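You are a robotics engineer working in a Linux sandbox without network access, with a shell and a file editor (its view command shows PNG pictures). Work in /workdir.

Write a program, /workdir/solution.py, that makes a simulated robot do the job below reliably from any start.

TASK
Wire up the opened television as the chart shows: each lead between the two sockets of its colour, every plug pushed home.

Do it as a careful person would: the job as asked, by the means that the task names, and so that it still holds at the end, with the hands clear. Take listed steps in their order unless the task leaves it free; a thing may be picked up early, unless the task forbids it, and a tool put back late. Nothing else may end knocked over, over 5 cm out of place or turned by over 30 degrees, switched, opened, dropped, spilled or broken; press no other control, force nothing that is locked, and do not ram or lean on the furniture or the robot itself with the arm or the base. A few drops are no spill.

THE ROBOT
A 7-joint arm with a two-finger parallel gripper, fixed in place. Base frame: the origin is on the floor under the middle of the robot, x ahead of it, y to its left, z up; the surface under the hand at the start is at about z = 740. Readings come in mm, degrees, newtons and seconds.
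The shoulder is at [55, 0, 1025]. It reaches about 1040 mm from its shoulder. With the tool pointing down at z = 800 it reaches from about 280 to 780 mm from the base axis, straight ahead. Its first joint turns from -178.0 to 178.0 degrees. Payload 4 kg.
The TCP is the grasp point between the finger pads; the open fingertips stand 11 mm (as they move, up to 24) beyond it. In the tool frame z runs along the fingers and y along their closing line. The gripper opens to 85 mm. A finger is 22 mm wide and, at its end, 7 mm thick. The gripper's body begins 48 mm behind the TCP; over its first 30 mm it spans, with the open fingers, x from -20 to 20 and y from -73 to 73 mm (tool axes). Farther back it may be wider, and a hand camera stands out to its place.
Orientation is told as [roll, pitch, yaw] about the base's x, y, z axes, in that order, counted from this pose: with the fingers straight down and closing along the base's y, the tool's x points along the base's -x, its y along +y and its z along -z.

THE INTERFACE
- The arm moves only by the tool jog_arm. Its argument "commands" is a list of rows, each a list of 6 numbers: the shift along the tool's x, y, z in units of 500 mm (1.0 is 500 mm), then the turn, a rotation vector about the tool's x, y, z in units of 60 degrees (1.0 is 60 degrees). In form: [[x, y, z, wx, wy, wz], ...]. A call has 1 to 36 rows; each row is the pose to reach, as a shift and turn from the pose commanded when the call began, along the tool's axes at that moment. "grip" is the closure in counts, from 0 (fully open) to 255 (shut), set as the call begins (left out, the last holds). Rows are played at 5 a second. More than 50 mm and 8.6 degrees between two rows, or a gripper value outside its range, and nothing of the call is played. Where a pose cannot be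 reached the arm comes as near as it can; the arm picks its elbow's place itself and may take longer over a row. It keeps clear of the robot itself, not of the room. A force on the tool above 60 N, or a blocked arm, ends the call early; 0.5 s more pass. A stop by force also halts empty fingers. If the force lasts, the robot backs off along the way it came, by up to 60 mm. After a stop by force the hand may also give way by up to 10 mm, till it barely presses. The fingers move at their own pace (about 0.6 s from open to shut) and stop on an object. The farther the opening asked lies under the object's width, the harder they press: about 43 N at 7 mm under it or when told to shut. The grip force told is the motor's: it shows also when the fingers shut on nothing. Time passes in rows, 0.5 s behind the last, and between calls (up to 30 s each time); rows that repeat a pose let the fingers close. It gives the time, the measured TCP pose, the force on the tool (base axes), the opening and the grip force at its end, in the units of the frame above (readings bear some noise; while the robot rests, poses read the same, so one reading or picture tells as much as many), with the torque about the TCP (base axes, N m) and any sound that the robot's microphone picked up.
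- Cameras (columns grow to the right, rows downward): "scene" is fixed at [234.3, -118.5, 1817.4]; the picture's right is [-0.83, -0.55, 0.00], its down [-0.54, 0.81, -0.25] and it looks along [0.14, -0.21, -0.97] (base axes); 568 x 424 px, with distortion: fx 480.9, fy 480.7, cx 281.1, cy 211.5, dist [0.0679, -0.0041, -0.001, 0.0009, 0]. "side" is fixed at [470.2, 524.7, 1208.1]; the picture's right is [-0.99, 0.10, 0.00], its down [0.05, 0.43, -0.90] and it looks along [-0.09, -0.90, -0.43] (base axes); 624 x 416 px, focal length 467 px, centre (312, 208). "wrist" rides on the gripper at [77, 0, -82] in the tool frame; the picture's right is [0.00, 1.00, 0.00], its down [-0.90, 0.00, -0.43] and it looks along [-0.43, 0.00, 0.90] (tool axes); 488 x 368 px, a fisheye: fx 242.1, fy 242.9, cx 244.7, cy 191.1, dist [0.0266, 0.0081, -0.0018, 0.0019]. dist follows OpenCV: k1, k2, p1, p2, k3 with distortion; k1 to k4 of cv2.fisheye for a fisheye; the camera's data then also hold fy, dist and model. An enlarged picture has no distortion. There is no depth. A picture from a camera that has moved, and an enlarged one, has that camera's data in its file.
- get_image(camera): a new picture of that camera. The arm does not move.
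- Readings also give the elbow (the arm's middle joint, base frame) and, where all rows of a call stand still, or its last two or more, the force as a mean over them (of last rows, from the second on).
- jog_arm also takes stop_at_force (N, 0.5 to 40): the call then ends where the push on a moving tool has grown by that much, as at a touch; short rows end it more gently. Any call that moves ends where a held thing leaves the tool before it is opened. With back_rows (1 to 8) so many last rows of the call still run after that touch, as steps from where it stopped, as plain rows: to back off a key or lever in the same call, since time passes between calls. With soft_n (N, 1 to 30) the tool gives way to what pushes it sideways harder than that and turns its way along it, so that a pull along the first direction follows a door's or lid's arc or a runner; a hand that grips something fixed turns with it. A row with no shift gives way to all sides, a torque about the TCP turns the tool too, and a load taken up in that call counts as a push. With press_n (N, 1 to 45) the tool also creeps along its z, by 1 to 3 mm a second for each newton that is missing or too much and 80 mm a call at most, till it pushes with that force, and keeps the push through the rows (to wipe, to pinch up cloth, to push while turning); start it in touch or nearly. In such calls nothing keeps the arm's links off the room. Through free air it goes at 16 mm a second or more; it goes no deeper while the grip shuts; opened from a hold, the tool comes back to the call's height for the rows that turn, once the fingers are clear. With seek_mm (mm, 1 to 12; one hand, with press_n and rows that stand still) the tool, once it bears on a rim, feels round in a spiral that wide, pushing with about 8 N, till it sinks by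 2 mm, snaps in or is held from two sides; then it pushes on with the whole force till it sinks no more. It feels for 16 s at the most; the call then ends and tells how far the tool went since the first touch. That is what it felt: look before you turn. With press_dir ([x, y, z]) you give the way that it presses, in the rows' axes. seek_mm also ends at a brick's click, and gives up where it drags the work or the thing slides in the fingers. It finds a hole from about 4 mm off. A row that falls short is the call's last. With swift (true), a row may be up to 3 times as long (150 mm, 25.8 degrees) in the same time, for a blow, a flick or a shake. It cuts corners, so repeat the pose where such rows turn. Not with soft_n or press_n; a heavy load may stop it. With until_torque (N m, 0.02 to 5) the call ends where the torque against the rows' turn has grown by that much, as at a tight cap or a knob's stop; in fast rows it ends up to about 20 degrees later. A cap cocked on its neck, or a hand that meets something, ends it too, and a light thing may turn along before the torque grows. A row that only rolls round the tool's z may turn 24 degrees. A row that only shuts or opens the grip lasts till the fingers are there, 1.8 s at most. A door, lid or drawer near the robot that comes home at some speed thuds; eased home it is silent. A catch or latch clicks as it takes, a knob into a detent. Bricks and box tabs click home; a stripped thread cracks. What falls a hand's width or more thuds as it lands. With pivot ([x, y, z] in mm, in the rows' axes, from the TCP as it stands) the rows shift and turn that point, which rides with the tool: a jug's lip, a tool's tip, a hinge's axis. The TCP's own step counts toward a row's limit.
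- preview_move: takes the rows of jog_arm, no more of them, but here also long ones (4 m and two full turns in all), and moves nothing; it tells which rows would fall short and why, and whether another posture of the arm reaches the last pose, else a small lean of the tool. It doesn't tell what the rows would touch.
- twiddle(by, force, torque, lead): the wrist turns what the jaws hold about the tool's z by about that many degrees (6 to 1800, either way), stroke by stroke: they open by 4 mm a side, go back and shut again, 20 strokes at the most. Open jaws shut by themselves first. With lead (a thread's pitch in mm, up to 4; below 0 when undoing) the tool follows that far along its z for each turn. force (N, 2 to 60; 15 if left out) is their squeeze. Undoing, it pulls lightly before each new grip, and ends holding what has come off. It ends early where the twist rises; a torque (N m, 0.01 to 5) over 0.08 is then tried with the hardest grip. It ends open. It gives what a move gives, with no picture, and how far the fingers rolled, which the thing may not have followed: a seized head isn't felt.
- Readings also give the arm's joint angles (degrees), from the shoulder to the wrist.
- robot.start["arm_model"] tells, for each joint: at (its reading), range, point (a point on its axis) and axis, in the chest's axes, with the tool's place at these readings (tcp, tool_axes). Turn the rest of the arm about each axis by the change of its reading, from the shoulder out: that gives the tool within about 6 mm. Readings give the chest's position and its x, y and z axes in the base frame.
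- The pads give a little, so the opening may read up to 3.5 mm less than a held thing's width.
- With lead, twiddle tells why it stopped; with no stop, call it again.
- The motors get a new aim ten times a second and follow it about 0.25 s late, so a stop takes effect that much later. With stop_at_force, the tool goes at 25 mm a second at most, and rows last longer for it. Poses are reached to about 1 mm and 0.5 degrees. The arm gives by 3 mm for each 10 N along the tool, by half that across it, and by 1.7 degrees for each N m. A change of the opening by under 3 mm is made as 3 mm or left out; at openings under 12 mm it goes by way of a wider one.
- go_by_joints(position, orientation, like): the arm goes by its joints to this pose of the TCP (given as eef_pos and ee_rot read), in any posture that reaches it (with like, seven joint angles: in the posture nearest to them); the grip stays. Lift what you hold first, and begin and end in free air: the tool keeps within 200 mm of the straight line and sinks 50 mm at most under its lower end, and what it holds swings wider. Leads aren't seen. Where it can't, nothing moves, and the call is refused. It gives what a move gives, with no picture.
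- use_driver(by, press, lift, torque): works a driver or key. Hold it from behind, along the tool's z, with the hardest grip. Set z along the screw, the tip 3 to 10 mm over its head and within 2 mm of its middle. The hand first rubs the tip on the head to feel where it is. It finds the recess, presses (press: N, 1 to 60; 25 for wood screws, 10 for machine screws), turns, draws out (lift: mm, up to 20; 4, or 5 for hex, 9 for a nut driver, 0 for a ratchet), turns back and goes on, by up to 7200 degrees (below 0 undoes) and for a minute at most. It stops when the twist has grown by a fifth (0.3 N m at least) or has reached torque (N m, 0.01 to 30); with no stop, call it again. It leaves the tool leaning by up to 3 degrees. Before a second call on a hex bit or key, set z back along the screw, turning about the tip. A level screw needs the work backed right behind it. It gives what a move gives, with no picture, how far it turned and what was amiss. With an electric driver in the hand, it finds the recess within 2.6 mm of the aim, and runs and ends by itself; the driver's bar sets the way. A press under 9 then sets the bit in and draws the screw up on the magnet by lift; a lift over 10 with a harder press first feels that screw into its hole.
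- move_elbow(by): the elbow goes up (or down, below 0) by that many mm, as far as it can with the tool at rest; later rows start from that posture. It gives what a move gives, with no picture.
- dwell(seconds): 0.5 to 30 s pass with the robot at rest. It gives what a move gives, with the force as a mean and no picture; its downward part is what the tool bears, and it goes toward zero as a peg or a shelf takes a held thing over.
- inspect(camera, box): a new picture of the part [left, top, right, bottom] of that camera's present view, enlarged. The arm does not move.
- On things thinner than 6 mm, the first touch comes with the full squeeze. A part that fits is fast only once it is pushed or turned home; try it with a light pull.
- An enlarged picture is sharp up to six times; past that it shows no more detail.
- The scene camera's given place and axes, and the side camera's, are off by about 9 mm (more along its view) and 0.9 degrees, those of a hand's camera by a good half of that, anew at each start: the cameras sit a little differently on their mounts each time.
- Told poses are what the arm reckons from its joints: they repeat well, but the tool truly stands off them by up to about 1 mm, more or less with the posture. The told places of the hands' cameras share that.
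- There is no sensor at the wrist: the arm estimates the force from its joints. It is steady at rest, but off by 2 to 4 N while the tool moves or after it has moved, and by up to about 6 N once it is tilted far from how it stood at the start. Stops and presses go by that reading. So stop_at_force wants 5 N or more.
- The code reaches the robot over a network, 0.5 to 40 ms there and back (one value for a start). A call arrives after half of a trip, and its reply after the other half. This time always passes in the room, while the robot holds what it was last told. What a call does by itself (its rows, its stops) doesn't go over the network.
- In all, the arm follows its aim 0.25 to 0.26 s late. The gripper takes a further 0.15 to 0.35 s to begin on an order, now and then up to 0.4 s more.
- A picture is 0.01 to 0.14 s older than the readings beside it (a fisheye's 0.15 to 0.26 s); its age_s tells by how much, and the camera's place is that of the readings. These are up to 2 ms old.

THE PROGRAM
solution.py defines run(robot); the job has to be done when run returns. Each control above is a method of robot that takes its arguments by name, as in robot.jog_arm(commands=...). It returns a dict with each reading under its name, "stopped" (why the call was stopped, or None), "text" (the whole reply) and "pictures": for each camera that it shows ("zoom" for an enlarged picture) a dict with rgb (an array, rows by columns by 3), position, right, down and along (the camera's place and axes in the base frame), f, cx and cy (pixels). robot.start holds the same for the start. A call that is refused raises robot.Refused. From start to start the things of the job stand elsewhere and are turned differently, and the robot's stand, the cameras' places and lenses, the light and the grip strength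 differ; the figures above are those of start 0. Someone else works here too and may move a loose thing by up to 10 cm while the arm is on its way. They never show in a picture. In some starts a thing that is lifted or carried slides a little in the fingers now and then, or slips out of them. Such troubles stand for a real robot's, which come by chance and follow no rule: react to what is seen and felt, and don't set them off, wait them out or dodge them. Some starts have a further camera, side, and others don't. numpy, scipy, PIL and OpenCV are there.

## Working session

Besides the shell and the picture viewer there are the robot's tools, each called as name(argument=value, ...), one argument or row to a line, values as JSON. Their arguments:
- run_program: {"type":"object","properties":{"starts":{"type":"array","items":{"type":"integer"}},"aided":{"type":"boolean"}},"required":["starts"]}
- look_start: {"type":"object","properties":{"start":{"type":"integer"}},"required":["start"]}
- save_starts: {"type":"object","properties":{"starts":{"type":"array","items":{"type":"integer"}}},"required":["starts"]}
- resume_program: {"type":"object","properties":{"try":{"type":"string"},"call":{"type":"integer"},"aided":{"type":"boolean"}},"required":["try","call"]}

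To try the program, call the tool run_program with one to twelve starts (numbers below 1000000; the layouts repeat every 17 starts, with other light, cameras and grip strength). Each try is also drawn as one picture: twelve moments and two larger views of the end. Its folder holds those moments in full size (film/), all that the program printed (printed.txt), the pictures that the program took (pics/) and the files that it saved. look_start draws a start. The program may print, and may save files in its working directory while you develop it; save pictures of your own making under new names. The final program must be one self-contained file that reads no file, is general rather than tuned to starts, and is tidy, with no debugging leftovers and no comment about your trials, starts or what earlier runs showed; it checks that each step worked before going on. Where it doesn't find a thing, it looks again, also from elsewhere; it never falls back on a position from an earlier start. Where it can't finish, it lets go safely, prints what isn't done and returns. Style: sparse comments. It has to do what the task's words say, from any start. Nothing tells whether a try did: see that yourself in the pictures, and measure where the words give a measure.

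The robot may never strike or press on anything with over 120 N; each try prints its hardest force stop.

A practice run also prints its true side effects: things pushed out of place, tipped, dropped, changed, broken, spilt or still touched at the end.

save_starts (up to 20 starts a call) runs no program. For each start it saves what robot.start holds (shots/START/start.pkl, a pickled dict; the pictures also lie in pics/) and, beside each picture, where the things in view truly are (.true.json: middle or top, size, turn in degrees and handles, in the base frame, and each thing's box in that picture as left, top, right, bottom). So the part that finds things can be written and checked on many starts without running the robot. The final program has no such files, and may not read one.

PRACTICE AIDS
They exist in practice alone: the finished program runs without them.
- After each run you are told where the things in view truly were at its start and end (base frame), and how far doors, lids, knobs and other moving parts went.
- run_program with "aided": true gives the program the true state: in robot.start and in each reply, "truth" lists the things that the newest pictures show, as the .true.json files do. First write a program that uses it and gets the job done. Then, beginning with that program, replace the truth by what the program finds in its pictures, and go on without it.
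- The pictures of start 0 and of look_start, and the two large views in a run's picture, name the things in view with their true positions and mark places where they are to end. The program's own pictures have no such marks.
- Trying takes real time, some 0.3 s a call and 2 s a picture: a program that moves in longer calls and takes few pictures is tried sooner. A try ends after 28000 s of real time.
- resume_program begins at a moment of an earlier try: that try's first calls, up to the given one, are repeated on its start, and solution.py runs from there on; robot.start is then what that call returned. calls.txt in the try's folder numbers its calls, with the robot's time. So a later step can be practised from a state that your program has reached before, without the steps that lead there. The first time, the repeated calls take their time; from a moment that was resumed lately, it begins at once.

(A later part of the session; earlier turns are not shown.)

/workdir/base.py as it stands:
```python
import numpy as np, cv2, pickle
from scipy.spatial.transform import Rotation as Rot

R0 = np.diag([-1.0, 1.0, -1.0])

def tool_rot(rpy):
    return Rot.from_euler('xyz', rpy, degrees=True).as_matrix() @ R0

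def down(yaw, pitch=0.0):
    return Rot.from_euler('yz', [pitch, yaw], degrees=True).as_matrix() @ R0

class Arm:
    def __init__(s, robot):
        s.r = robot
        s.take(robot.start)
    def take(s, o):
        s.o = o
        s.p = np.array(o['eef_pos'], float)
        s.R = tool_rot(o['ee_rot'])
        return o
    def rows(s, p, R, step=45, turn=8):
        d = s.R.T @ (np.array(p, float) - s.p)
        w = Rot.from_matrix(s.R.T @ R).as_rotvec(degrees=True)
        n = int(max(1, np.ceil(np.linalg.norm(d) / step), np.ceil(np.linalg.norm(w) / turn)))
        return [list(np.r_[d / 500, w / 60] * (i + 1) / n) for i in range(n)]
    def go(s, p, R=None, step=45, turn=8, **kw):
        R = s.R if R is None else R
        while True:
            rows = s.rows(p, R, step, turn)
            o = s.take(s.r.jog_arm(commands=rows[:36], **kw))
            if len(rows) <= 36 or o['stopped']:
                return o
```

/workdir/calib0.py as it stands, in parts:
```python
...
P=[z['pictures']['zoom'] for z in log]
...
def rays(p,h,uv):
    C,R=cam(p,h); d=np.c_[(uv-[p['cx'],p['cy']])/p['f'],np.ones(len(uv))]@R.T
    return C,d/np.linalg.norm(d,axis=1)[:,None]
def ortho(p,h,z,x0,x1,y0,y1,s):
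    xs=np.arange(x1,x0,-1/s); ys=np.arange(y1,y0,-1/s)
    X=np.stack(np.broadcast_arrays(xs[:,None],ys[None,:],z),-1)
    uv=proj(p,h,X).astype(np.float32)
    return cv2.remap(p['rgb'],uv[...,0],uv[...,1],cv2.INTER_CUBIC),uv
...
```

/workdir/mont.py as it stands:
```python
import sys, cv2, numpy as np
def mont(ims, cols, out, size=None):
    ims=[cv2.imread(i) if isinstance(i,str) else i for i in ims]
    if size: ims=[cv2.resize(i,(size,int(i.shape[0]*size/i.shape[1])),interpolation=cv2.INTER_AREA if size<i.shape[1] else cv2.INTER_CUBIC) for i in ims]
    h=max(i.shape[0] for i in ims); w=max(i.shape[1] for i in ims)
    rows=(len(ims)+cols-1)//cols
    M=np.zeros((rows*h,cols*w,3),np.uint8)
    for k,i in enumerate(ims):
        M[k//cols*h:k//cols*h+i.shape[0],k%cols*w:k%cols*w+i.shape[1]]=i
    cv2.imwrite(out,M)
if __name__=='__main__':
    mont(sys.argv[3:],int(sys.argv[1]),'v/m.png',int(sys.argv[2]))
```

View /workdir/v/m.png

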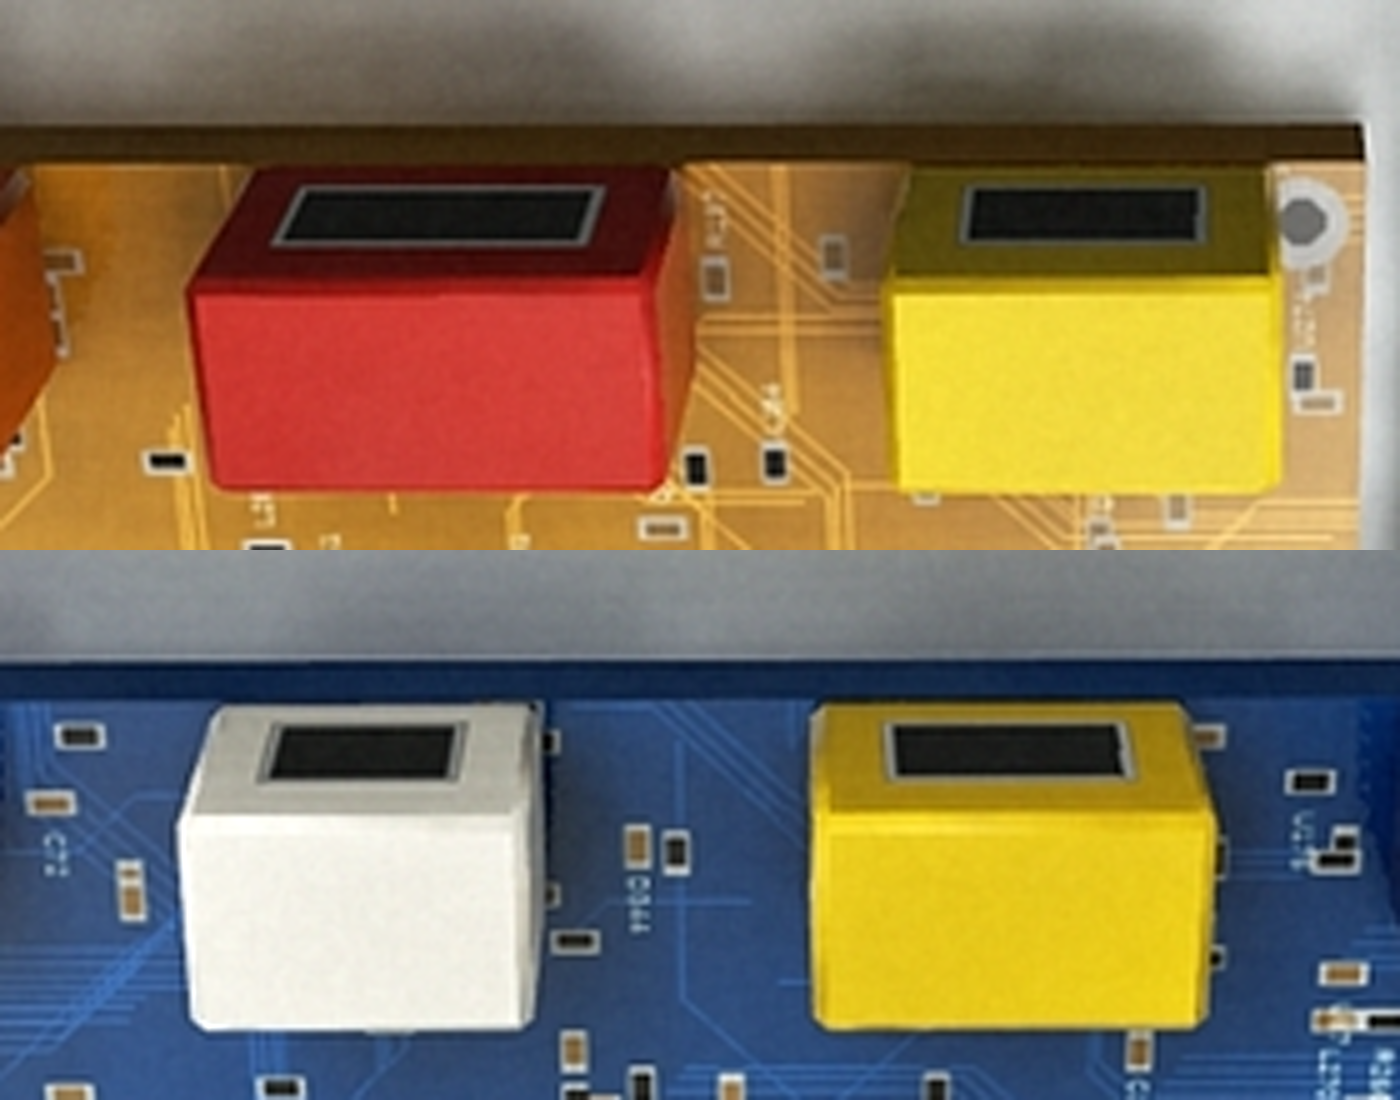

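```bash
cd /workdir; cat > t1.py <<'EOF'
from calib0 import *
np.set_printoptions(precision=2,suppress=True)
h=np.load('h3.npy')
def bp(k,off,pt,ax,val):
    uv=(np.array([pt],float)+0.5)/5-0.5+off
    C,d=rays(P[k],h,uv); d=d[0]
    return C+d*(val-C[ax])/d[ax]
o=[20,340]
B=bp(4,o,(460,163),2,777.3); print('board edge',B, bp(4,o,(1200,161),2,777.3)); y=B[1]
print('board foot',bp(4,o,(460,126),1,y))
for n,p in dict(tl=(190,287),tr=(660,287),m1=(284,238),m2=(585,238),m3=(307,192),m4=(597,192),r1=(272,246),r2=(593,246),r3=(300,186),yl=(884,285),yr=(1281,285),ym1=(968,237),ym2=(1198,237),ym3=(975,190)).items(): print(n,bp(4,o,p,1,y+0.3))
zt=bp(4,o,(400,287),1,y+0.3)[2]
print('back',bp(4,o,(440,491),2,zt))
o=[100,340]
B=bp(11,o,(660,699-550),2,777.3); print('board edge',B); y=B[1]
print('board foot',bp(11,o,(660,661-550),1,y))
for n,p in dict(tl=(178,820),tr=(527,820),m1=(268,778),m2=(450,778),m3=(278,729),yl=(811,820),yr=(1216,820),ym1=(896,776),ym2=(1126,776),ym3=(893,727)).items(): print(n,bp(11,o,(p[0],p[1]-550),1,y-0.3))
im,_=ortho(P[7],h,793,240,560,-240,240,3.)
cv2.imwrite('v/m.png',im[...,::-1])
EOF
python3 t1.py
```

```text
board edge [437.53  94.19 777.3 ] [392.67  94.15 777.3 ]
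board foot [438.48  94.19 771.62]
tl [450.1   94.49 793.99]
tr [423.38  94.49 794.09]
m1 [446.13  94.49 787.41]
m2 [428.55  94.49 787.48]
m3 [446.12  94.49 780.88]
m4 [428.73  94.49 780.95]
r1 [446.6   94.49 788.51]
r2 [427.93  94.49 788.58]
r3 [446.72  94.49 780.  ]
yl [410.69  94.49 793.87]
yr [388.2   94.49 793.94]
ym1 [406.24  94.49 787.43]
ym2 [392.85  94.49 787.48]
ym3 [406.14  94.49 780.76]
back [436.97 107.66 794.03]
board edge [379.47 -95.   777.3 ]
board foot [379.33 -95.   771.48]
tl [352.43 -95.3  793.48]
tr [372.28 -95.3  793.58]
m1 [356.91 -95.3  787.86]
m2 [367.5  -95.3  787.91]
m3 [356.71 -95.3  780.93]
yl [388.4  -95.3  793.65]
yr [411.35 -95.3  793.76]
ym1 [393.42 -95.3  787.77]
ym2 [406.77 -95.3  787.83]
ym3 [393.46 -95.3  780.84]
```

View /workdir/v/m.png

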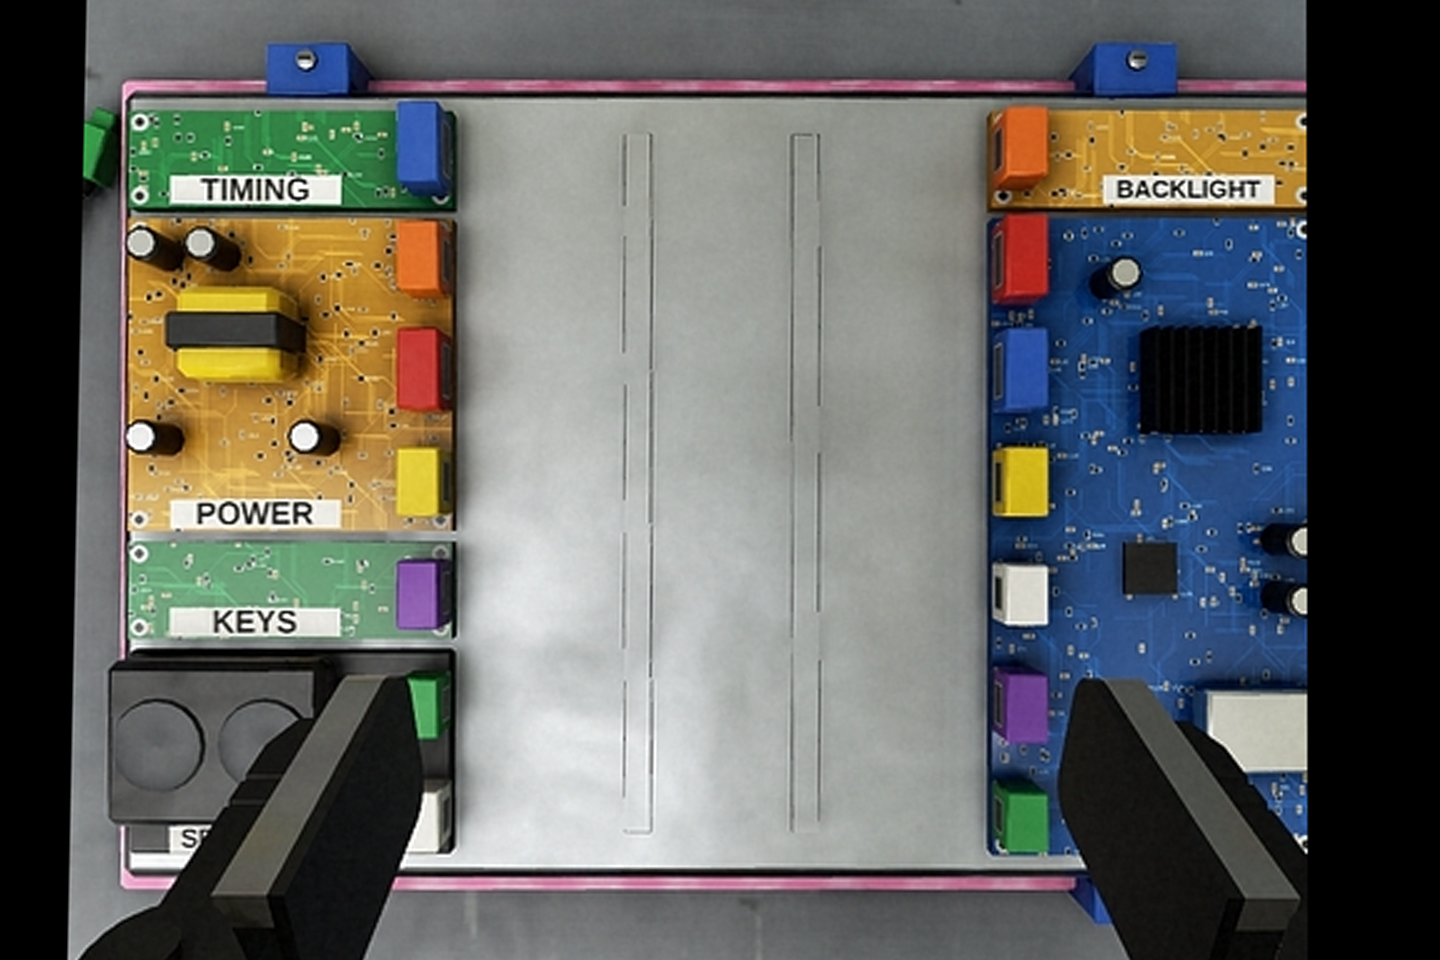

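```bash
cd /workdir; cat base.py > solution.py; cat >> solution.py <<'EOF'

def run(robot):
    a = Arm(robot)
    log=[]
    def pr(t,o): print(t,o['eef_pos'],o['ee_rot'],'F',o['force'],'gap',o['finger_gap'],o['grasp_force'],o['stopped'],[l for l in o['text'].split('\n') if ':' not in l or 'sound' in l])
    def shot(box,cam='wrist'):
        o=a.take(robot.dwell(seconds=0.6))
        z=robot.inspect(camera=cam, box=box); z['pose']=(o['eef_pos'],o['ee_rot']); log.append(z)
    def grip(c):
        o=a.take(robot.jog_arm(commands=[[0]*6],grip=c)); pr('grip %d'%c,o)
    o=a.take(robot.go_by_joints(position=[400,0,1000], orientation=[0,0,180], like=[0,20,0,90,0,70,0]))
    a.go([400,480,900]); a.go([400,480,790])
    for c in (100,150,180,210):
        grip(c)
        o=a.go([400,480,750],step=2,stop_at_force=6); pr('touch',o)
        o=a.take(robot.dwell(seconds=0.6)); pr('rest',o)
        a.go([400,480,775])
    grip(155)
    a.go([400,480,850])
    n=np.array([np.cos(np.radians(176)),np.sin(np.radians(176)),0])
    g=np.array([252,288,765.])-n*6.5
    a.go(g+[0,0,80],down(176)); a.go(g+[0,0,30]); shot([184,210,304,330])
    o=a.go(g,step=10); pr('at',o); shot([184,210,304,330])
    grip(255); shot([184,210,304,330])
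    a.go(g+[0,0,60],step=10); shot([100,40,388,328]); shot([200,220,500,420],'side')
    a.go(g+[40,0,130],step=10); shot([200,150,500,420],'side')
    a.go(g+[80,0,250],step=10); shot([200,100,500,420],'side')
    o=a.go([437.3,40,1015],down(90),step=20);  shot([200,50,500,350],'side')
    o=a.go([437.3,60,900],down(90),step=20);  shot([200,120,500,350],'side')
    o=a.go([437.3,65,803],down(90),step=10); pr('pre',o); shot([184,210,304,330]); shot([100,40,388,328]); shot([200,120,500,350],'side')
    pickle.dump(log,open('log.pkl','wb'))
EOF
```

```text
(no output)
```

run_program(
  starts=[3],
)

```text
start 3: the program crashed; ended at 53 s after 36 calls; force stops 0; side effects: hn red a is still touched; picture: runs/005_start3/film.png
truly, at the start (base frame, mm): red lead middle [362.0, 283.0, 744.0]; red plug middle [252.0, 288.0, 746.0], turned 86.0 degrees; red plug middle [473.0, 279.0, 747.0], turned -91.0 degrees; green lead middle [428.0, 281.0, 743.0]; green plug middle [325.0, 322.0, 746.0], turned 68.0 degrees; green plug middle [530.0, 239.0, 746.0], turned -111.0 degrees; orange lead middle [364.0, 366.0, 744.0]; orange plug middle [257.0, 339.0, 746.0], turned 104.0 degrees; orange plug middle [471.0, 392.0, 747.0], turned -76.0 degrees; purple lead middle [433.0, 384.0, 743.0]; purple plug middle [333.0, 432.0, 746.0], turned 65.0 degrees; purple plug middle [532.0, 337.0, 746.0], turned -115.0 degrees; yellow lead middle [399.0, -284.0, 743.0]; yellow plug middle [289.0, -289.0, 746.0], turned 93.0 degrees; yellow plug middle [510.0, -279.0, 746.0], turned -87.0 degrees; blue lead middle [511.0, -293.0, 743.0]
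truly, at the end (base frame, mm): red lead middle [359.0, 283.0, 781.0]; red plug middle [252.0, 288.0, 807.0], turned 86.0 degrees; red plug middle [464.0, 279.0, 748.0], turned -92.0 degrees; green lead middle [428.0, 281.0, 743.0]; green plug middle [325.0, 322.0, 746.0], turned 68.0 degrees; green plug middle [530.0, 239.0, 746.0], turned -111.0 degrees; orange lead middle [364.0, 366.0, 744.0]; orange plug middle [257.0, 339.0, 746.0], turned 104.0 degrees; orange plug middle [471.0, 392.0, 747.0], turned -76.0 degrees; purple lead middle [433.0, 384.0, 743.0]; purple plug middle [333.0, 432.0, 746.0], turned 65.0 degrees; purple plug middle [532.0, 337.0, 746.0], turned -115.0 degrees; yellow lead middle [399.0, -284.0, 743.0]; yellow plug middle [289.0, -289.0, 746.0], turned 93.0 degrees; yellow plug middle [510.0, -279.0, 746.0], turned -87.0 degrees; blue lead middle [511.0, -293.0, 743.0]
by as much as was asked; the commanded pose now lies on the row's line, as far along as the tool got []
rest [400.1, 480.8, 760.6] [0.1, 0.1, 179.9] F [0.7, 1.3, 0.7] gap 52.1 0.0 None []
grip 150 [399.2, 479.6, 775.0] [0.1, 0.1, 179.9] F [0.6, 0.2, 0.5] gap 35.3 0.0 None []
touch [399.9, 479.6, 763.1] [0.2, 0.1, 179.9] F [0.3, 0.3, 0.8] gap 35.3 0.1 stopped in row 10: the force on the tool changed by as much as was asked; the commanded pose now lies on the row's line, as far along as the tool got []
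rest [399.9, 479.8, 763.1] [0.1, 0.1, 179.9] F [0.5, 0.5, 0.3] gap 35.3 0.0 None []
grip 180 [400.2, 479.8, 774.4] [0.1, 0.1, 179.9] F [-0.1, -0.8, -1.5] gap 25.2 0.0 None []
touch [399.7, 480.3, 763.8] [0.2, 0.1, 179.9] F [-1.0, -0.4, -0.7] gap 25.2 0.1 stopped in row 10: the force on the tool changed by as much as was asked; the commanded pose now lies on the row's line, as far along as the tool got []
rest [399.8, 480.5, 763.9] [0.1, 0.1, 179.9] F [-1.0, -0.1, -1.3] gap 25.2 0.0 None []
grip 210 [399.5, 479.9, 774.9] [0.1, 0.1, 179.9] F [-0.1, -1.0, -2.7] gap 15.1 0.1 None []
touch [400.2, 479.2, 764.4] [0.2, 0.1, 179.9] F [0.7, -0.1, 0.3] gap 15.1 0.2 stopped in row 8: the force on the tool changed by as much as was asked; the commanded pose now lies on the row's line, as far along as the tool got []
rest [400.3, 479.5, 764.4] [0.1, 0.1, 179.9] F [0.8, 0.1, -0.4] gap 15.1 0.0 None []
grip 155 [399.8, 480.4, 775.0] [0.1, 0.1, 179.9] F [1.4, 1.1, 0.5] gap 33.2 0.1 None []
at [257.8, 287.1, 764.4] [0.0, -0.1, 176.2] F [1.4, 0.3, -0.8] gap 33.2 0.1 None []
grip 255 [258.1, 287.2, 764.5] [-0.1, -0.1, 176.2] F [1.3, 0.4, -0.8] gap 19.9 41.1 None []
Traceback (most recent call last):
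  File "solution.py", line 57, in run
    a.go(g+[0,0,60],step=10); shot([100,40,388,328]); shot([200,220,500,420],'side')
                                                      ~~~~^^^^^^^^^^^^^^^^^^^^^^^^^^
  File "solution.py", line 40, in shot
    z=robot.inspect(camera=cam, box=box); z['pose']=(o['eef_pos'],o['ee_rot']); log.append(z)
Refused: 420 is not a number from 0 to 416
```

```bash
cd /workdir; python3 mont.py 4 400 runs/005*/pics/*zoom.png
```

```text
(no output)
```

View /workdir/v/m.png

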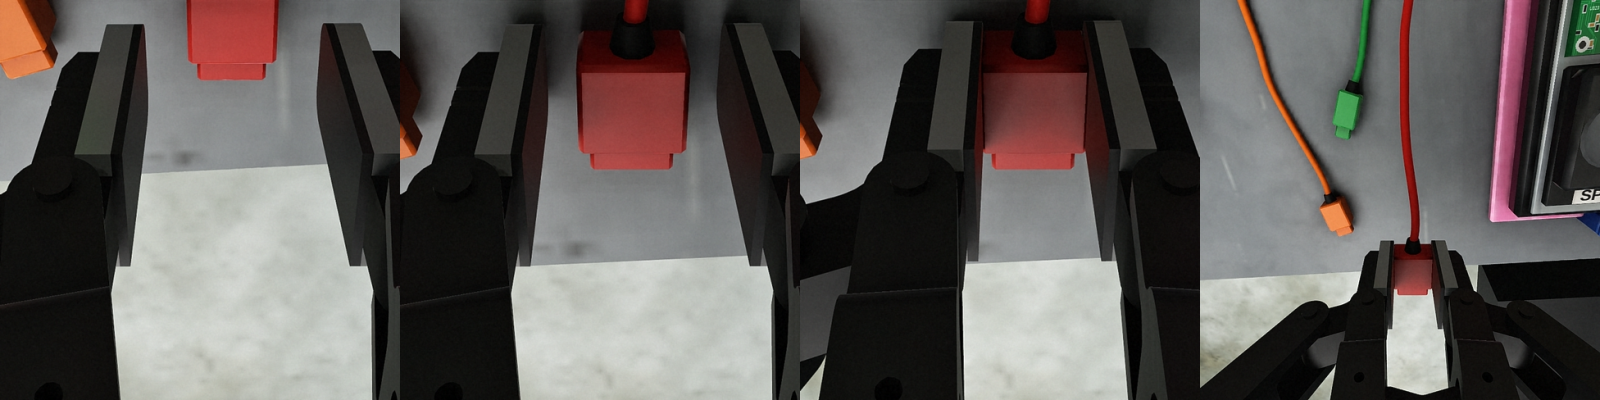

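```bash
cd /workdir; cat base.py > solution.py; cat >> solution.py <<'EOF'

def run(robot):
    a = Arm(robot)
    log=[]
    def pr(t,o): print(t,o['eef_pos'],o['ee_rot'],'F',o['force'],'gap',o['finger_gap'],o['grasp_force'],o['stopped'],[l for l in o['text'].split('\n') if ':' not in l or 'sound' in l])
    def shot(box,cam='wrist'):
        o=a.take(robot.dwell(seconds=0.6))
        z=robot.inspect(camera=cam, box=box); z['pose']=(o['eef_pos'],o['ee_rot']); log.append(z)
    def look(p,r=170,cam='scene'):
        c=robot.start['pictures'].get(cam) or CAM[cam]
        x=np.array([c['right'],c['down'],c['along']])@(np.array(p)-c['position'])
        u=x[0]/x[2]*c['f']+c['cx']; v=x[1]/x[2]*c['f']+c['cy']; h=r/x[2]*c['f']
        H,W=c['rgb'].shape[:2]
        shot([max(0,u-h),max(0,v-h),min(W,u+h),min(H,v+h)],cam)
    def grip(c):
        o=a.take(robot.jog_arm(commands=[[0]*6],grip=c)); pr('grip %d'%c,o)
    CAM={c:robot.get_image(camera=c)['pictures'][c] for c in ('scene','side')}
    print({c:v['position'] for c,v in CAM.items()})
    g=np.array([258,287.5,765.])
    look([350,290,800])
    a.go(g+[40,0,130],step=10); look([380,290,830])
    a.go(g+[80,0,250],step=10); look([400,290,900])
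    o=a.go([437.3,40,1015],down(90),step=20); look([437,0,900],cam='side')
    o=a.go([437.3,60,900],down(90),step=20);  look([437,0,830],cam='side')
    o=a.go([437.3,65,803],down(90),step=10); pr('pre',o); shot([184,210,304,330]); shot([100,0,388,328]); look([437,0,800],cam='side')
    o=a.go([437.3,90,803],down(90),step=1,stop_at_force=10); pr('in',o); shot([184,210,304,330])
    pickle.dump(log,open('log.pkl','wb'))
EOF
tail -5 runs/005*/calls.txt
```

```text
31 48.3 s inspect
32 50.2 s jog_arm
33 51.4 s dwell
34 51.4 s inspect
35 52.5 s dwell
```

resume_program(
  try="005_start3",
  call=34,
)

```text
start 3: the program ran to its end; ended at 79 s after 26 calls; force stops 0; side effects: hn red a is still touched; picture: runs/006_start3/film.png
truly, at the start (base frame, mm): red lead middle [362.0, 283.0, 744.0]; red plug middle [252.0, 288.0, 746.0], turned 86.0 degrees; red plug middle [473.0, 279.0, 747.0], turned -91.0 degrees; green lead middle [428.0, 281.0, 743.0]; green plug middle [325.0, 322.0, 746.0], turned 68.0 degrees; green plug middle [530.0, 239.0, 746.0], turned -111.0 degrees; orange lead middle [364.0, 366.0, 744.0]; orange plug middle [257.0, 339.0, 746.0], turned 104.0 degrees; orange plug middle [471.0, 392.0, 747.0], turned -76.0 degrees; purple lead middle [433.0, 384.0, 743.0]; purple plug middle [333.0, 432.0, 746.0], turned 65.0 degrees; purple plug middle [532.0, 337.0, 746.0], turned -115.0 degrees; yellow lead middle [399.0, -284.0, 743.0]; yellow plug middle [289.0, -289.0, 746.0], turned 93.0 degrees; yellow plug middle [510.0, -279.0, 746.0], turned -87.0 degrees; blue lead middle [511.0, -293.0, 743.0]
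truly, at the end (base frame, mm): red lead middle [440.0, -17.0, 807.0]; red plug middle [438.0, 84.0, 785.0], turned 0.0 degrees; red plug middle [441.0, -87.0, 784.0], turned -177.0 degrees; green lead middle [428.0, 280.0, 743.0]; green plug middle [325.0, 322.0, 746.0], turned 68.0 degrees; green plug middle [530.0, 239.0, 746.0], turned -111.0 degrees; orange lead middle [364.0, 366.0, 744.0]; orange plug middle [257.0, 339.0, 746.0], turned 104.0 degrees; orange plug middle [471.0, 392.0, 747.0], turned -76.0 degrees; purple lead middle [433.0, 384.0, 743.0]; purple plug middle [333.0, 432.0, 746.0], turned 65.0 degrees; purple plug middle [532.0, 337.0, 746.0], turned -115.0 degrees; yellow lead middle [399.0, -284.0, 743.0]; yellow plug middle [289.0, -289.0, 746.0], turned 93.0 degrees; yellow plug middle [510.0, -279.0, 746.0], turned -87.0 degrees; blue lead middle [511.0, -293.0, 743.0]
{'scene': array([ -92.9,  766.9, 1242.1]), 'side': array([-464.9, 1371.1, 1495. ])}
pre [437.3, 64.5, 803.2] [0.1, 0.0, 90.1] F [0.0, -0.5, -0.5] gap 19.9 40.6 None []
in [437.7, 78.4, 802.7] [0.2, 0.4, 89.9] F [0.8, 2.5, -0.6] gap 19.9 40.8 stopped in row 21: the force on the tool changed by as much as was asked; the commanded pose now lies on the row's line, as far along as the tool got []
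```

```bash
cd /workdir; python3 mont.py 5 400 runs/006*/pics/*zoom.png
```

```text
(no output)
```

View /workdir/v/m.png

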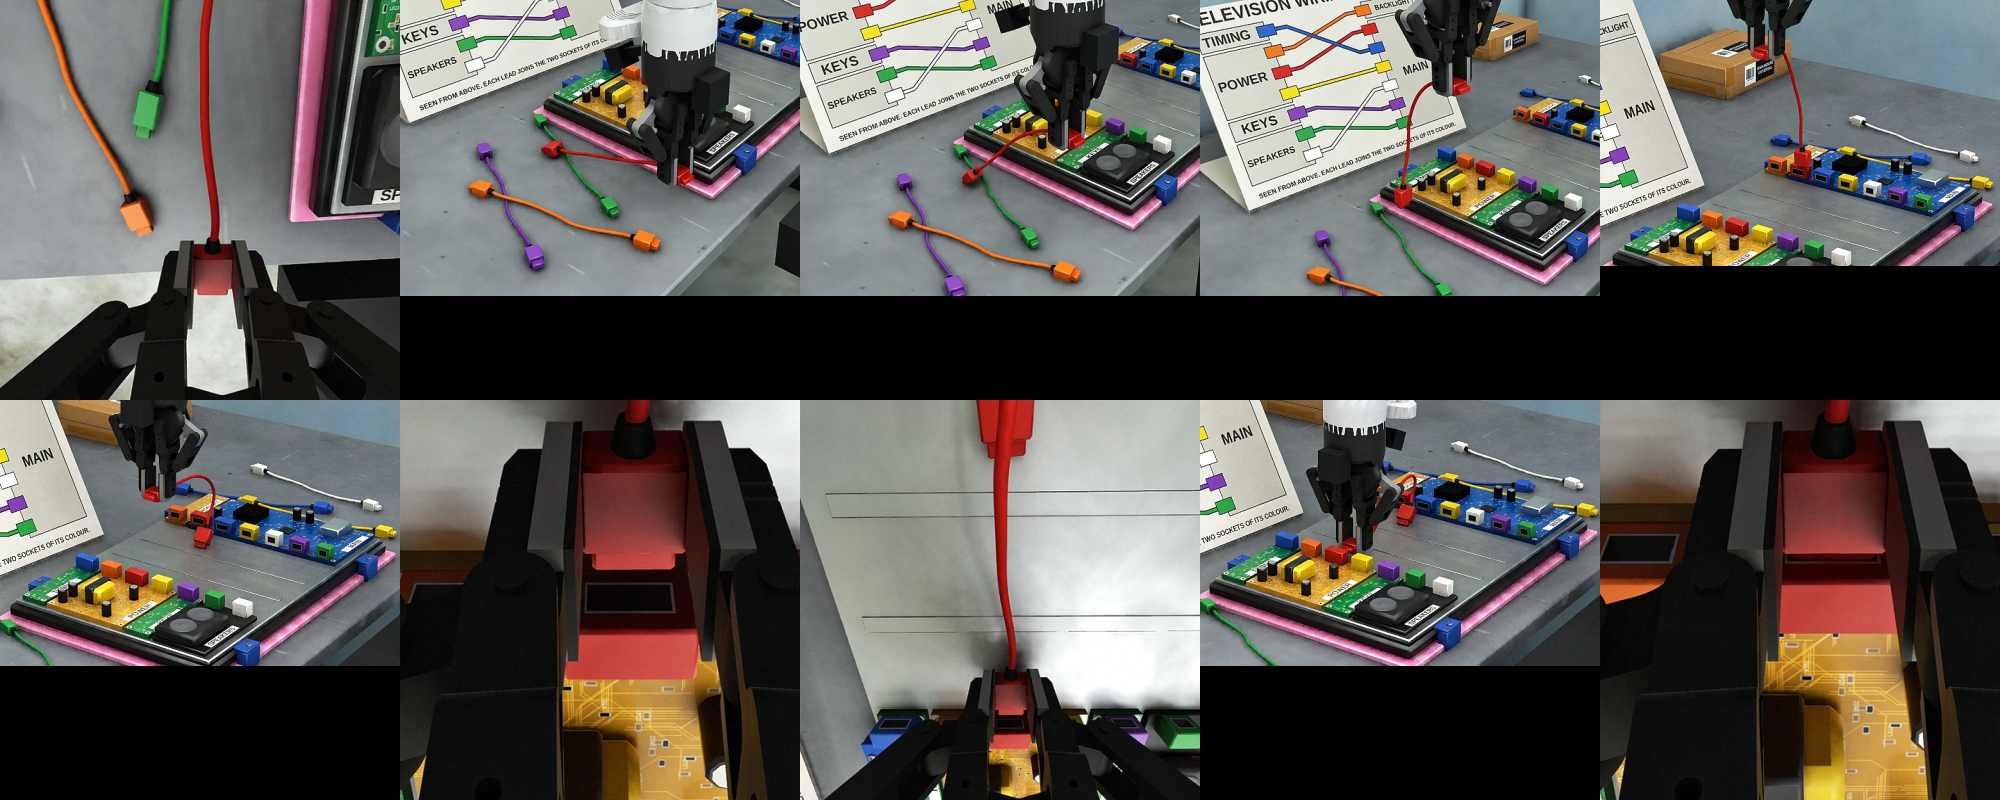

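```bash
cd /workdir; cat base.py > solution.py; cat >> solution.py <<'EOF'

def run(robot):
    a = Arm(robot)
    log=[]
    def tr(o,c='red'): return [(t['centre'],t['yaw'],t['tilt']) for t in o.get('truth',[]) if t['name']==c+' plug']
    def pr(t,o): print(t,o['eef_pos'],o['ee_rot'],'F',o['force'],'gap',o['finger_gap'],(o['stopped'] or '')[:90],[l for l in o['text'].split('\n') if ':' not in l or 'sound' in l],tr(o))
    def shot(box,cam='wrist'):
        o=a.take(robot.dwell(seconds=0.6))
        z=robot.inspect(camera=cam, box=box); z['pose']=(o['eef_pos'],o['ee_rot']); log.append(z); print(tr(z))
    def look(p,r=170,cam='scene'):
        c=CAM[cam]
        x=np.array([c['right'],c['down'],c['along']])@(np.array(p)-c['position'])
        u=x[0]/x[2]*c['f']+c['cx']; v=x[1]/x[2]*c['f']+c['cy']; h=r/x[2]*c['f']
        H,W=c['rgb'].shape[:2]
        shot([max(0,u-h),max(0,v-h),min(W,u+h),min(H,v+h)],cam)
    def grip(c):
        o=a.take(robot.jog_arm(commands=[[0]*6],grip=c)); pr('grip %d'%c,o)
    CAM={c:robot.get_image(camera=c)['pictures'][c] for c in ('scene','side')}
    g=np.array([258,287.5,765.])
    for H in (80,100,120,140,160,180,200,220):
        pr('up %d'%H,a.go(g+[0,0,H],step=10))
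    o=a.go([437.3,-65,1015],down(90),step=20); pr('over',o); pr('',a.take(robot.dwell(seconds=2)))
    for H,y in ((190,-65),(170,-62),(150,-30),(130,0),(110,22),(90,40),(70,52),(50,60),(25,64),(0,65)):
        pr('down %d'%H,a.go([437.3,y,803+H],step=8))
    look([437,-40,800],130,cam='side')
    o=a.go([437.3,90,803],down(90),step=1,stop_at_force=10); pr('in',o)
    o=a.take(robot.jog_arm(commands=[[0]*6]*8,press_n=20,press_dir=[-1,0,0])); pr('press20',o)
    o=a.take(robot.jog_arm(commands=[[0]*6]*8,press_n=40,press_dir=[-1,0,0])); pr('press40',o); print(o['text'])
    pr('',a.take(robot.dwell(seconds=1)))
    shot([184,210,304,330])
    grip(175)
    a.go(a.p+[0,0,80]); a.go([437.3,-110,880],down(270)); shot([164,180,324,340])
    look([437,-40,800],130,cam='side')
    pickle.dump(log,open('log.pkl','wb'))
EOF

```

```text
(no output)
```

resume_program(
  try="005_start3",
  call=34,
  aided=true,
)

```text
start 3: the program ran to its end; ended at 105 s after 37 calls; force stops 0; side effects: none; picture: runs/007_start3/film.png
truly, at the start (base frame, mm): red lead middle [362.0, 283.0, 744.0]; red plug middle [252.0, 288.0, 746.0], turned 86.0 degrees; red plug middle [473.0, 279.0, 747.0], turned -91.0 degrees; green lead middle [428.0, 281.0, 743.0]; green plug middle [325.0, 322.0, 746.0], turned 68.0 degrees; green plug middle [530.0, 239.0, 746.0], turned -111.0 degrees; orange lead middle [364.0, 366.0, 744.0]; orange plug middle [257.0, 339.0, 746.0], turned 104.0 degrees; orange plug middle [471.0, 392.0, 747.0], turned -76.0 degrees; purple lead middle [433.0, 384.0, 743.0]; purple plug middle [333.0, 432.0, 746.0], turned 65.0 degrees; purple plug middle [532.0, 337.0, 746.0], turned -115.0 degrees; yellow lead middle [399.0, -284.0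, 743.0]; yellow plug middle [289.0, -289.0, 746.0], turned 93.0 degrees; yellow plug middle [510.0, -279.0, 746.0], turned -87.0 degrees; blue lead middle [511.0, -293.0, 743.0]
truly, at the end (base frame, mm): red lead middle [440.0, -22.0, 788.0]; red plug middle [438.0, 88.0, 785.0], turned 0.0 degrees; red plug middle [441.0, -131.0, 794.0], turned 180.0 degrees; green lead middle [427.0, 280.0, 743.0]; green plug middle [325.0, 322.0, 746.0], turned 68.0 degrees; green plug middle [530.0, 239.0, 746.0], turned -111.0 degrees; orange lead middle [364.0, 366.0, 744.0]; orange plug middle [257.0, 339.0, 746.0], turned 104.0 degrees; orange plug middle [471.0, 392.0, 747.0], turned -76.0 degrees; purple lead middle [433.0, 384.0, 743.0]; purple plug middle [333.0, 432.0, 746.0], turned 65.0 degrees; purple plug middle [532.0, 337.0, 746.0], turned -115.0 degrees; yellow lead middle [399.0, -284.0, 743.0]; yellow plug middle [289.0, -289.0, 746.0], turned 93.0 degrees; yellow plug middle [510.0, -279.0, 746.0], turned -87.0 degrees; blue lead middle [511.0, -293.0, 743.0]
4.0, 799.0], -177.0, 42)]
down 110 [437.2, 21.7, 912.3] [-0.2, 0.1, 89.9] F [1.2, 0.4, 0.4] gap 19.9  [] [([438.0, 28.0, 894.0], 0.0, 90), ([441.0, -167.0, 797.0], -179.0, 59)]
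down 90 [437.3, 40.0, 893.2] [-0.2, 0.1, 89.9] F [0.5, 0.4, -0.3] gap 19.9  [] [([438.0, 46.0, 875.0], 0.0, 90), ([441.0, -158.0, 796.0], -179.0, 68)]
down 70 [437.2, 51.6, 873.0] [-0.2, 0.1, 89.9] F [-1.2, 1.9, 0.3] gap 19.9  [] [([438.0, 58.0, 855.0], 0.0, 90), ([441.0, -153.0, 796.0], -179.0, 78)]
down 50 [437.2, 60.2, 853.2] [-0.2, 0.1, 89.9] F [-0.3, 0.1, -0.5] gap 19.9  [] [([438.0, 67.0, 835.0], 0.0, 90), ([441.0, -149.0, 795.0], -179.0, 86)]
down 25 [437.2, 63.9, 828.2] [-0.1, 0.1, 89.9] F [1.9, -0.2, -1.2] gap 19.9  [] [([437.0, 70.0, 810.0], 0.0, 90), ([441.0, -150.0, 795.0], -179.0, 84)]
down 0 [437.6, 64.9, 802.4] [-0.2, 0.1, 89.9] F [0.4, -0.7, 0.4] gap 19.9  [] [([438.0, 71.0, 784.0], 0.0, 90), ([441.0, -149.0, 795.0], -179.0, 82)]
[([438.0, 71.0, 785.0], 0.0, 90), ([441.0, -149.0, 795.0], -179.0, 82)]
in [437.4, 77.2, 803.1] [0.2, 0.5, 89.8] F [-0.1, 0.6, 1.2] gap 19.9 stopped in row 21: the force on the tool changed by as much as was asked; the commanded po [] [([438.0, 83.0, 785.0], 0.0, 89), ([441.0, -137.0, 793.0], -179.0, 79)]
press20 [437.8, 82.3, 802.8] [0.3, 0.7, 89.6] F [1.8, -20.4, 2.2] gap 19.9  [] [([438.0, 88.0, 785.0], 0.0, 89), ([441.0, -132.0, 794.0], 180.0, 80)]
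press40 [437.7, 83.3, 802.5] [0.6, 1.8, 89.3] F [0.8, -40.2, 3.7] gap 19.9  [] [([438.0, 88.0, 784.0], 0.0, 90), ([441.0, -131.0, 794.0], 180.0, 80)]
clock: 91.7
eef_pos: [437.7, 83.3, 802.5]
ee_rot: [0.6, 1.8, 89.3]
force: [0.8, -40.2, 3.7]
mean force: [1.57, -36.73, 3.06]
ft_torque: [-0.55, -0.02, 0.24]
finger_gap: 19.9
grasp_force: 41.0
joint angles: [18.6, 32.6, 6.9, 115.8, -3.9, 32.9, -100.2]
elbow: [277.0, 67.0, 1379.0]
joints allow a turn about the tool's z of: [130.0, -350.0]
chest position: [-0.1, -0.9, 1024.9]
chest axes: [[1.0, 0.0, 0.0001], [0.0, 1.0, 0.0009], [-0.0001, -0.0009, 1.0]]
 [437.7, 83.3, 802.5] [0.6, 1.8, 89.3] F [0.9, -40.2, 3.7] gap 19.9  [] [([438.0, 88.0, 784.0], 0.0, 90), ([441.0, -131.0, 794.0], 180.0, 80)]
[([438.0, 89.0, 784.0], 0.0, 90), ([441.0, -131.0, 794.0], 180.0, 80)]
grip 175 [437.7, 83.3, 802.6] [0.6, 1.8, 89.3] F [1.4, 0.2, -0.2] gap 26.9  [] [([438.0, 88.0, 785.0], 0.0, 90), ([441.0, -131.0, 794.0], 180.0, 80)]
[([438.0, 88.0, 785.0], 0.0, 90), ([441.0, -131.0, 794.0], 180.0, 80)]
[([438.0, 88.0, 785.0], 0.0, 90), ([441.0, -131.0, 794.0], 180.0, 80)]
```

```bash
cd /workdir; head -30 runs/007*/printed.txt | cut -c1-260; python3 mont.py 4 440 $(ls runs/007*/pics/*zoom.png | tail -4)
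```

```text
up 80 [258.2, 287.9, 844.8] [-0.1, -0.1, 176.2] F [0.4, 0.5, -1.1] gap 19.9  [] [([252.0, 289.0, 827.0], 86.0, 90), ([457.0, 279.0, 749.0], -92.0, 63)]
up 100 [257.6, 286.8, 865.1] [-0.1, 0.0, 176.2] F [1.2, 1.9, -0.6] gap 19.9  [] [([252.0, 287.0, 847.0], 86.0, 90), ([446.0, 284.0, 750.0], -89.0, 55)]
up 120 [258.0, 286.9, 884.3] [-0.1, -0.1, 176.2] F [0.7, 1.2, -0.8] gap 19.9  [] [([252.0, 288.0, 866.0], 86.0, 90), ([433.0, 291.0, 751.0], -85.0, 45)]
up 140 [257.7, 288.2, 905.4] [-0.1, -0.1, 176.2] F [1.9, 1.5, -0.5] gap 19.9  [] [([252.0, 289.0, 887.0], 86.0, 90), ([414.0, 300.0, 752.0], -80.0, 34)]
up 160 [258.2, 287.5, 925.6] [-0.1, -0.1, 176.2] F [0.2, 0.3, -0.5] gap 19.9  [] [([252.0, 288.0, 907.0], 86.0, 90), ([391.0, 305.0, 755.0], -81.0, 24)]
up 180 [258.2, 287.1, 945.0] [-0.1, -0.1, 176.2] F [-0.3, -0.1, -1.4] gap 19.9  [] [([252.0, 288.0, 927.0], 86.0, 90), ([364.0, 295.0, 761.0], -87.0, 11)]
up 200 [257.9, 287.6, 964.1] [-0.1, -0.1, 176.2] F [0.9, 0.3, -2.1] gap 19.9  [] [([252.0, 288.0, 946.0], 86.0, 90), ([351.0, 286.0, 775.0], -90.0, 5)]
up 220 [258.3, 287.6, 985.0] [-0.1, -0.1, 176.2] F [2.4, 2.0, -2.4] gap 19.9  [] [([252.0, 288.0, 967.0], 86.0, 90), ([348.0, 285.0, 794.0], -91.0, 4)]
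over [436.8, -64.7, 1015.5] [-0.3, 0.1, 89.9] F [-0.3, -2.0, 0.6] gap 19.9  [] [([437.0, -59.0, 997.0], 0.0, 90), ([439.0, -142.0, 820.0], -176.0, 1)]
 [436.8, -64.8, 1015.4] [-0.3, 0.1, 89.9] F [-0.3, -1.9, 0.6] gap 19.9  [] [([437.0, -59.0, 997.0], 0.0, 90), ([440.0, -150.0, 822.0], -176.0, 3)]
down 190 [436.8, -64.7, 992.5] [-0.1, 0.0, 89.9] F [1.5, 0.8, -1.3] gap 19.9  [] [([437.0, -58.0, 975.0], 0.0, 90), ([440.0, -155.0, 802.0], -176.0, 4)]
down 170 [437.8, -62.5, 973.7] [-0.2, 0.0, 89.9] F [-0.4, -0.5, -0.6] gap 19.9  [] [([438.0, -56.0, 956.0], 0.0, 90), ([441.0, -160.0, 802.0], -176.0, 13)]
down 150 [437.2, -29.8, 952.6] [-0.2, 0.1, 89.9] F [0.9, 0.6, -0.4] gap 19.9  [] [([437.0, -24.0, 934.0], 0.0, 90), ([441.0, -158.0, 802.0], -176.0, 5)]
down 130 [437.0, 0.2, 934.0] [-0.2, 0.1, 89.9] F [0.9, 0.2, -1.5] gap 19.9  [] [([437.0, 7.0, 916.0], 0.0, 90), ([441.0, -174.0, 799.0], -177.0, 42)]
down 110 [437.2, 21.7, 912.3] [-0.2, 0.1, 89.9] F [1.2, 0.4, 0.4] gap 19.9  [] [([438.0, 28.0, 894.0], 0.0, 90), ([441.0, -167.0, 797.0], -179.0, 59)]
down 90 [437.3, 40.0, 893.2] [-0.2, 0.1, 89.9] F [0.5, 0.4, -0.3] gap 19.9  [] [([438.0, 46.0, 875.0], 0.0, 90), ([441.0, -158.0, 796.0], -179.0, 68)]
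down 70 [437.2, 51.6, 873.0] [-0.2, 0.1, 89.9] F [-1.2, 1.9, 0.3] gap 19.9  [] [([438.0, 58.0, 855.0], 0.0, 90), ([441.0, -153.0, 796.0], -179.0, 78)]
down 50 [437.2, 60.2, 853.2] [-0.2, 0.1, 89.9] F [-0.3, 0.1, -0.5] gap 19.9  [] [([438.0, 67.0, 835.0], 0.0, 90), ([441.0, -149.0, 795.0], -179.0, 86)]
down 25 [437.2, 63.9, 828.2] [-0.1, 0.1, 89.9] F [1.9, -0.2, -1.2] gap 19.9  [] [([437.0, 70.0, 810.0], 0.0, 90), ([441.0, -150.0, 795.0], -179.0, 84)]
down 0 [437.6, 64.9, 802.4] [-0.2, 0.1, 89.9] F [0.4, -0.7, 0.4] gap 19.9  [] [([438.0, 71.0, 784.0], 0.0, 90), ([441.0, -149.0, 795.0], -179.0, 82)]
[([438.0, 71.0, 785.0], 0.0, 90), ([441.0, -149.0, 795.0], -179.0, 82)]
in [437.4, 77.2, 803.1] [0.2, 0.5, 89.8] F [-0.1, 0.6, 1.2] gap 19.9 stopped in row 21: the force on the tool changed by as much as was asked; the commanded po [] [([438.0, 83.0, 785.0], 0.0, 89), ([441.0, -137.0, 793.0], -179.0, 79)]
press20 [437.8, 82.3, 802.8] [0.3, 0.7, 89.6] F [1.8, -20.4, 2.2] gap 19.9  [] [([438.0, 88.0, 785.0], 0.0, 89), ([441.0, -132.0, 794.0], 180.0, 80)]
press40 [437.7, 83.3, 802.5] [0.6, 1.8, 89.3] F [0.8, -40.2, 3.7] gap 19.9  [] [([438.0, 88.0, 784.0], 0.0, 90), ([441.0, -131.0, 794.0], 180.0, 80)]
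clock: 91.7
eef_pos: [437.7, 83.3, 802.5]
ee_rot: [0.6, 1.8, 89.3]
force: [0.8, -40.2, 3.7]
mean force: [1.57, -36.73, 3.06]
ft_torque: [-0.55, -0.02, 0.24]
```

View /workdir/v/m.png

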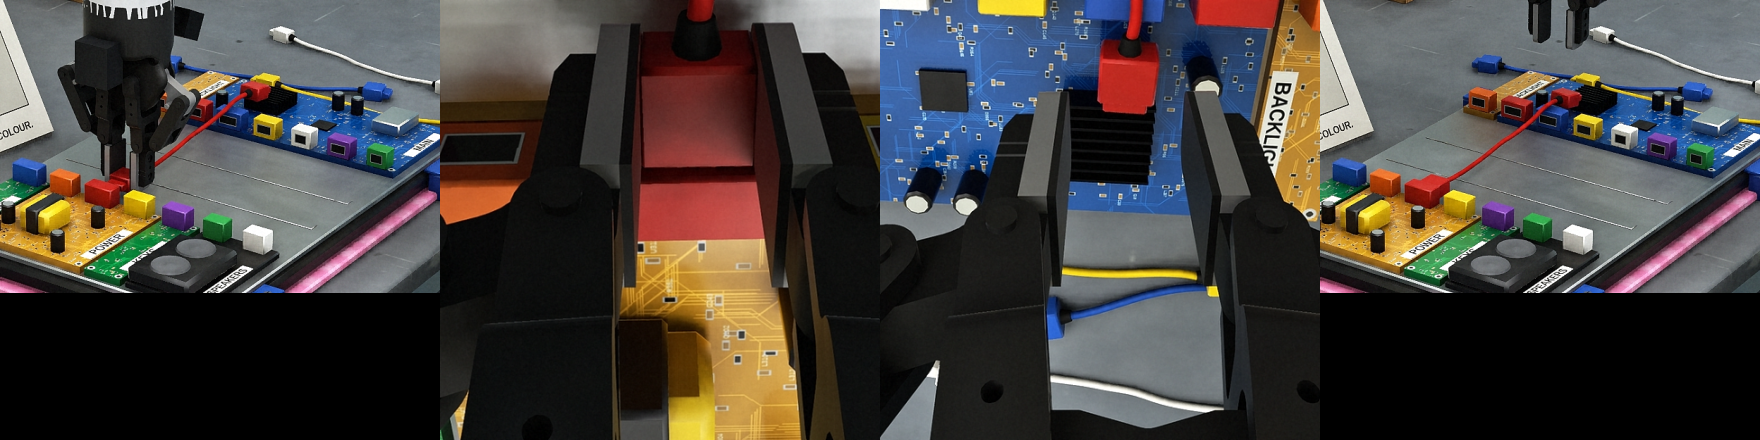

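```bash
cd /workdir; python3 - <<'EOF'
s=open('solution.py').read()
i=s.index("    g=np.array([258")
s=s[:i]+'''    R=down(270,10); n=-R[:,0]; up=-R[:,2]
    g=np.array([441,-131,794.])-6.5*n+19*up
    grip(160); a.go(g+up*40,R); a.go(g,R,step=8); shot([184,210,304,330]); grip(255); shot([184,210,304,330])
    pr('up',a.go([441,-118,835],down(270),step=8))
    pr('back',a.go([474.5,-65,835],down(270),step=8))
    pr('down',a.go([474.5,-65,803.3],down(270),step=8)); shot([184,210,304,330])
    o=a.go([474.5,-90,803.3],down(270),step=1,stop_at_force=10); pr('in',o)
    o=a.take(robot.jog_arm(commands=[[0]*6]*8,press_n=30,press_dir=[-1,0,0])); pr('press30',o)
    grip(175)
    a.go(a.p+[0,0,80]); look([437,0,800],130,cam='side')
    a.go([400,0,950],down(180,20)); shot([100,40,388,328])
    pickle.dump(log,open('log.pkl','wb'))
'''
open('solution.py','w').write(s)
EOF
tail -2 runs/007*/calls.txt
```

```text
70 104.9 s dwell
71 104.9 s inspect
```

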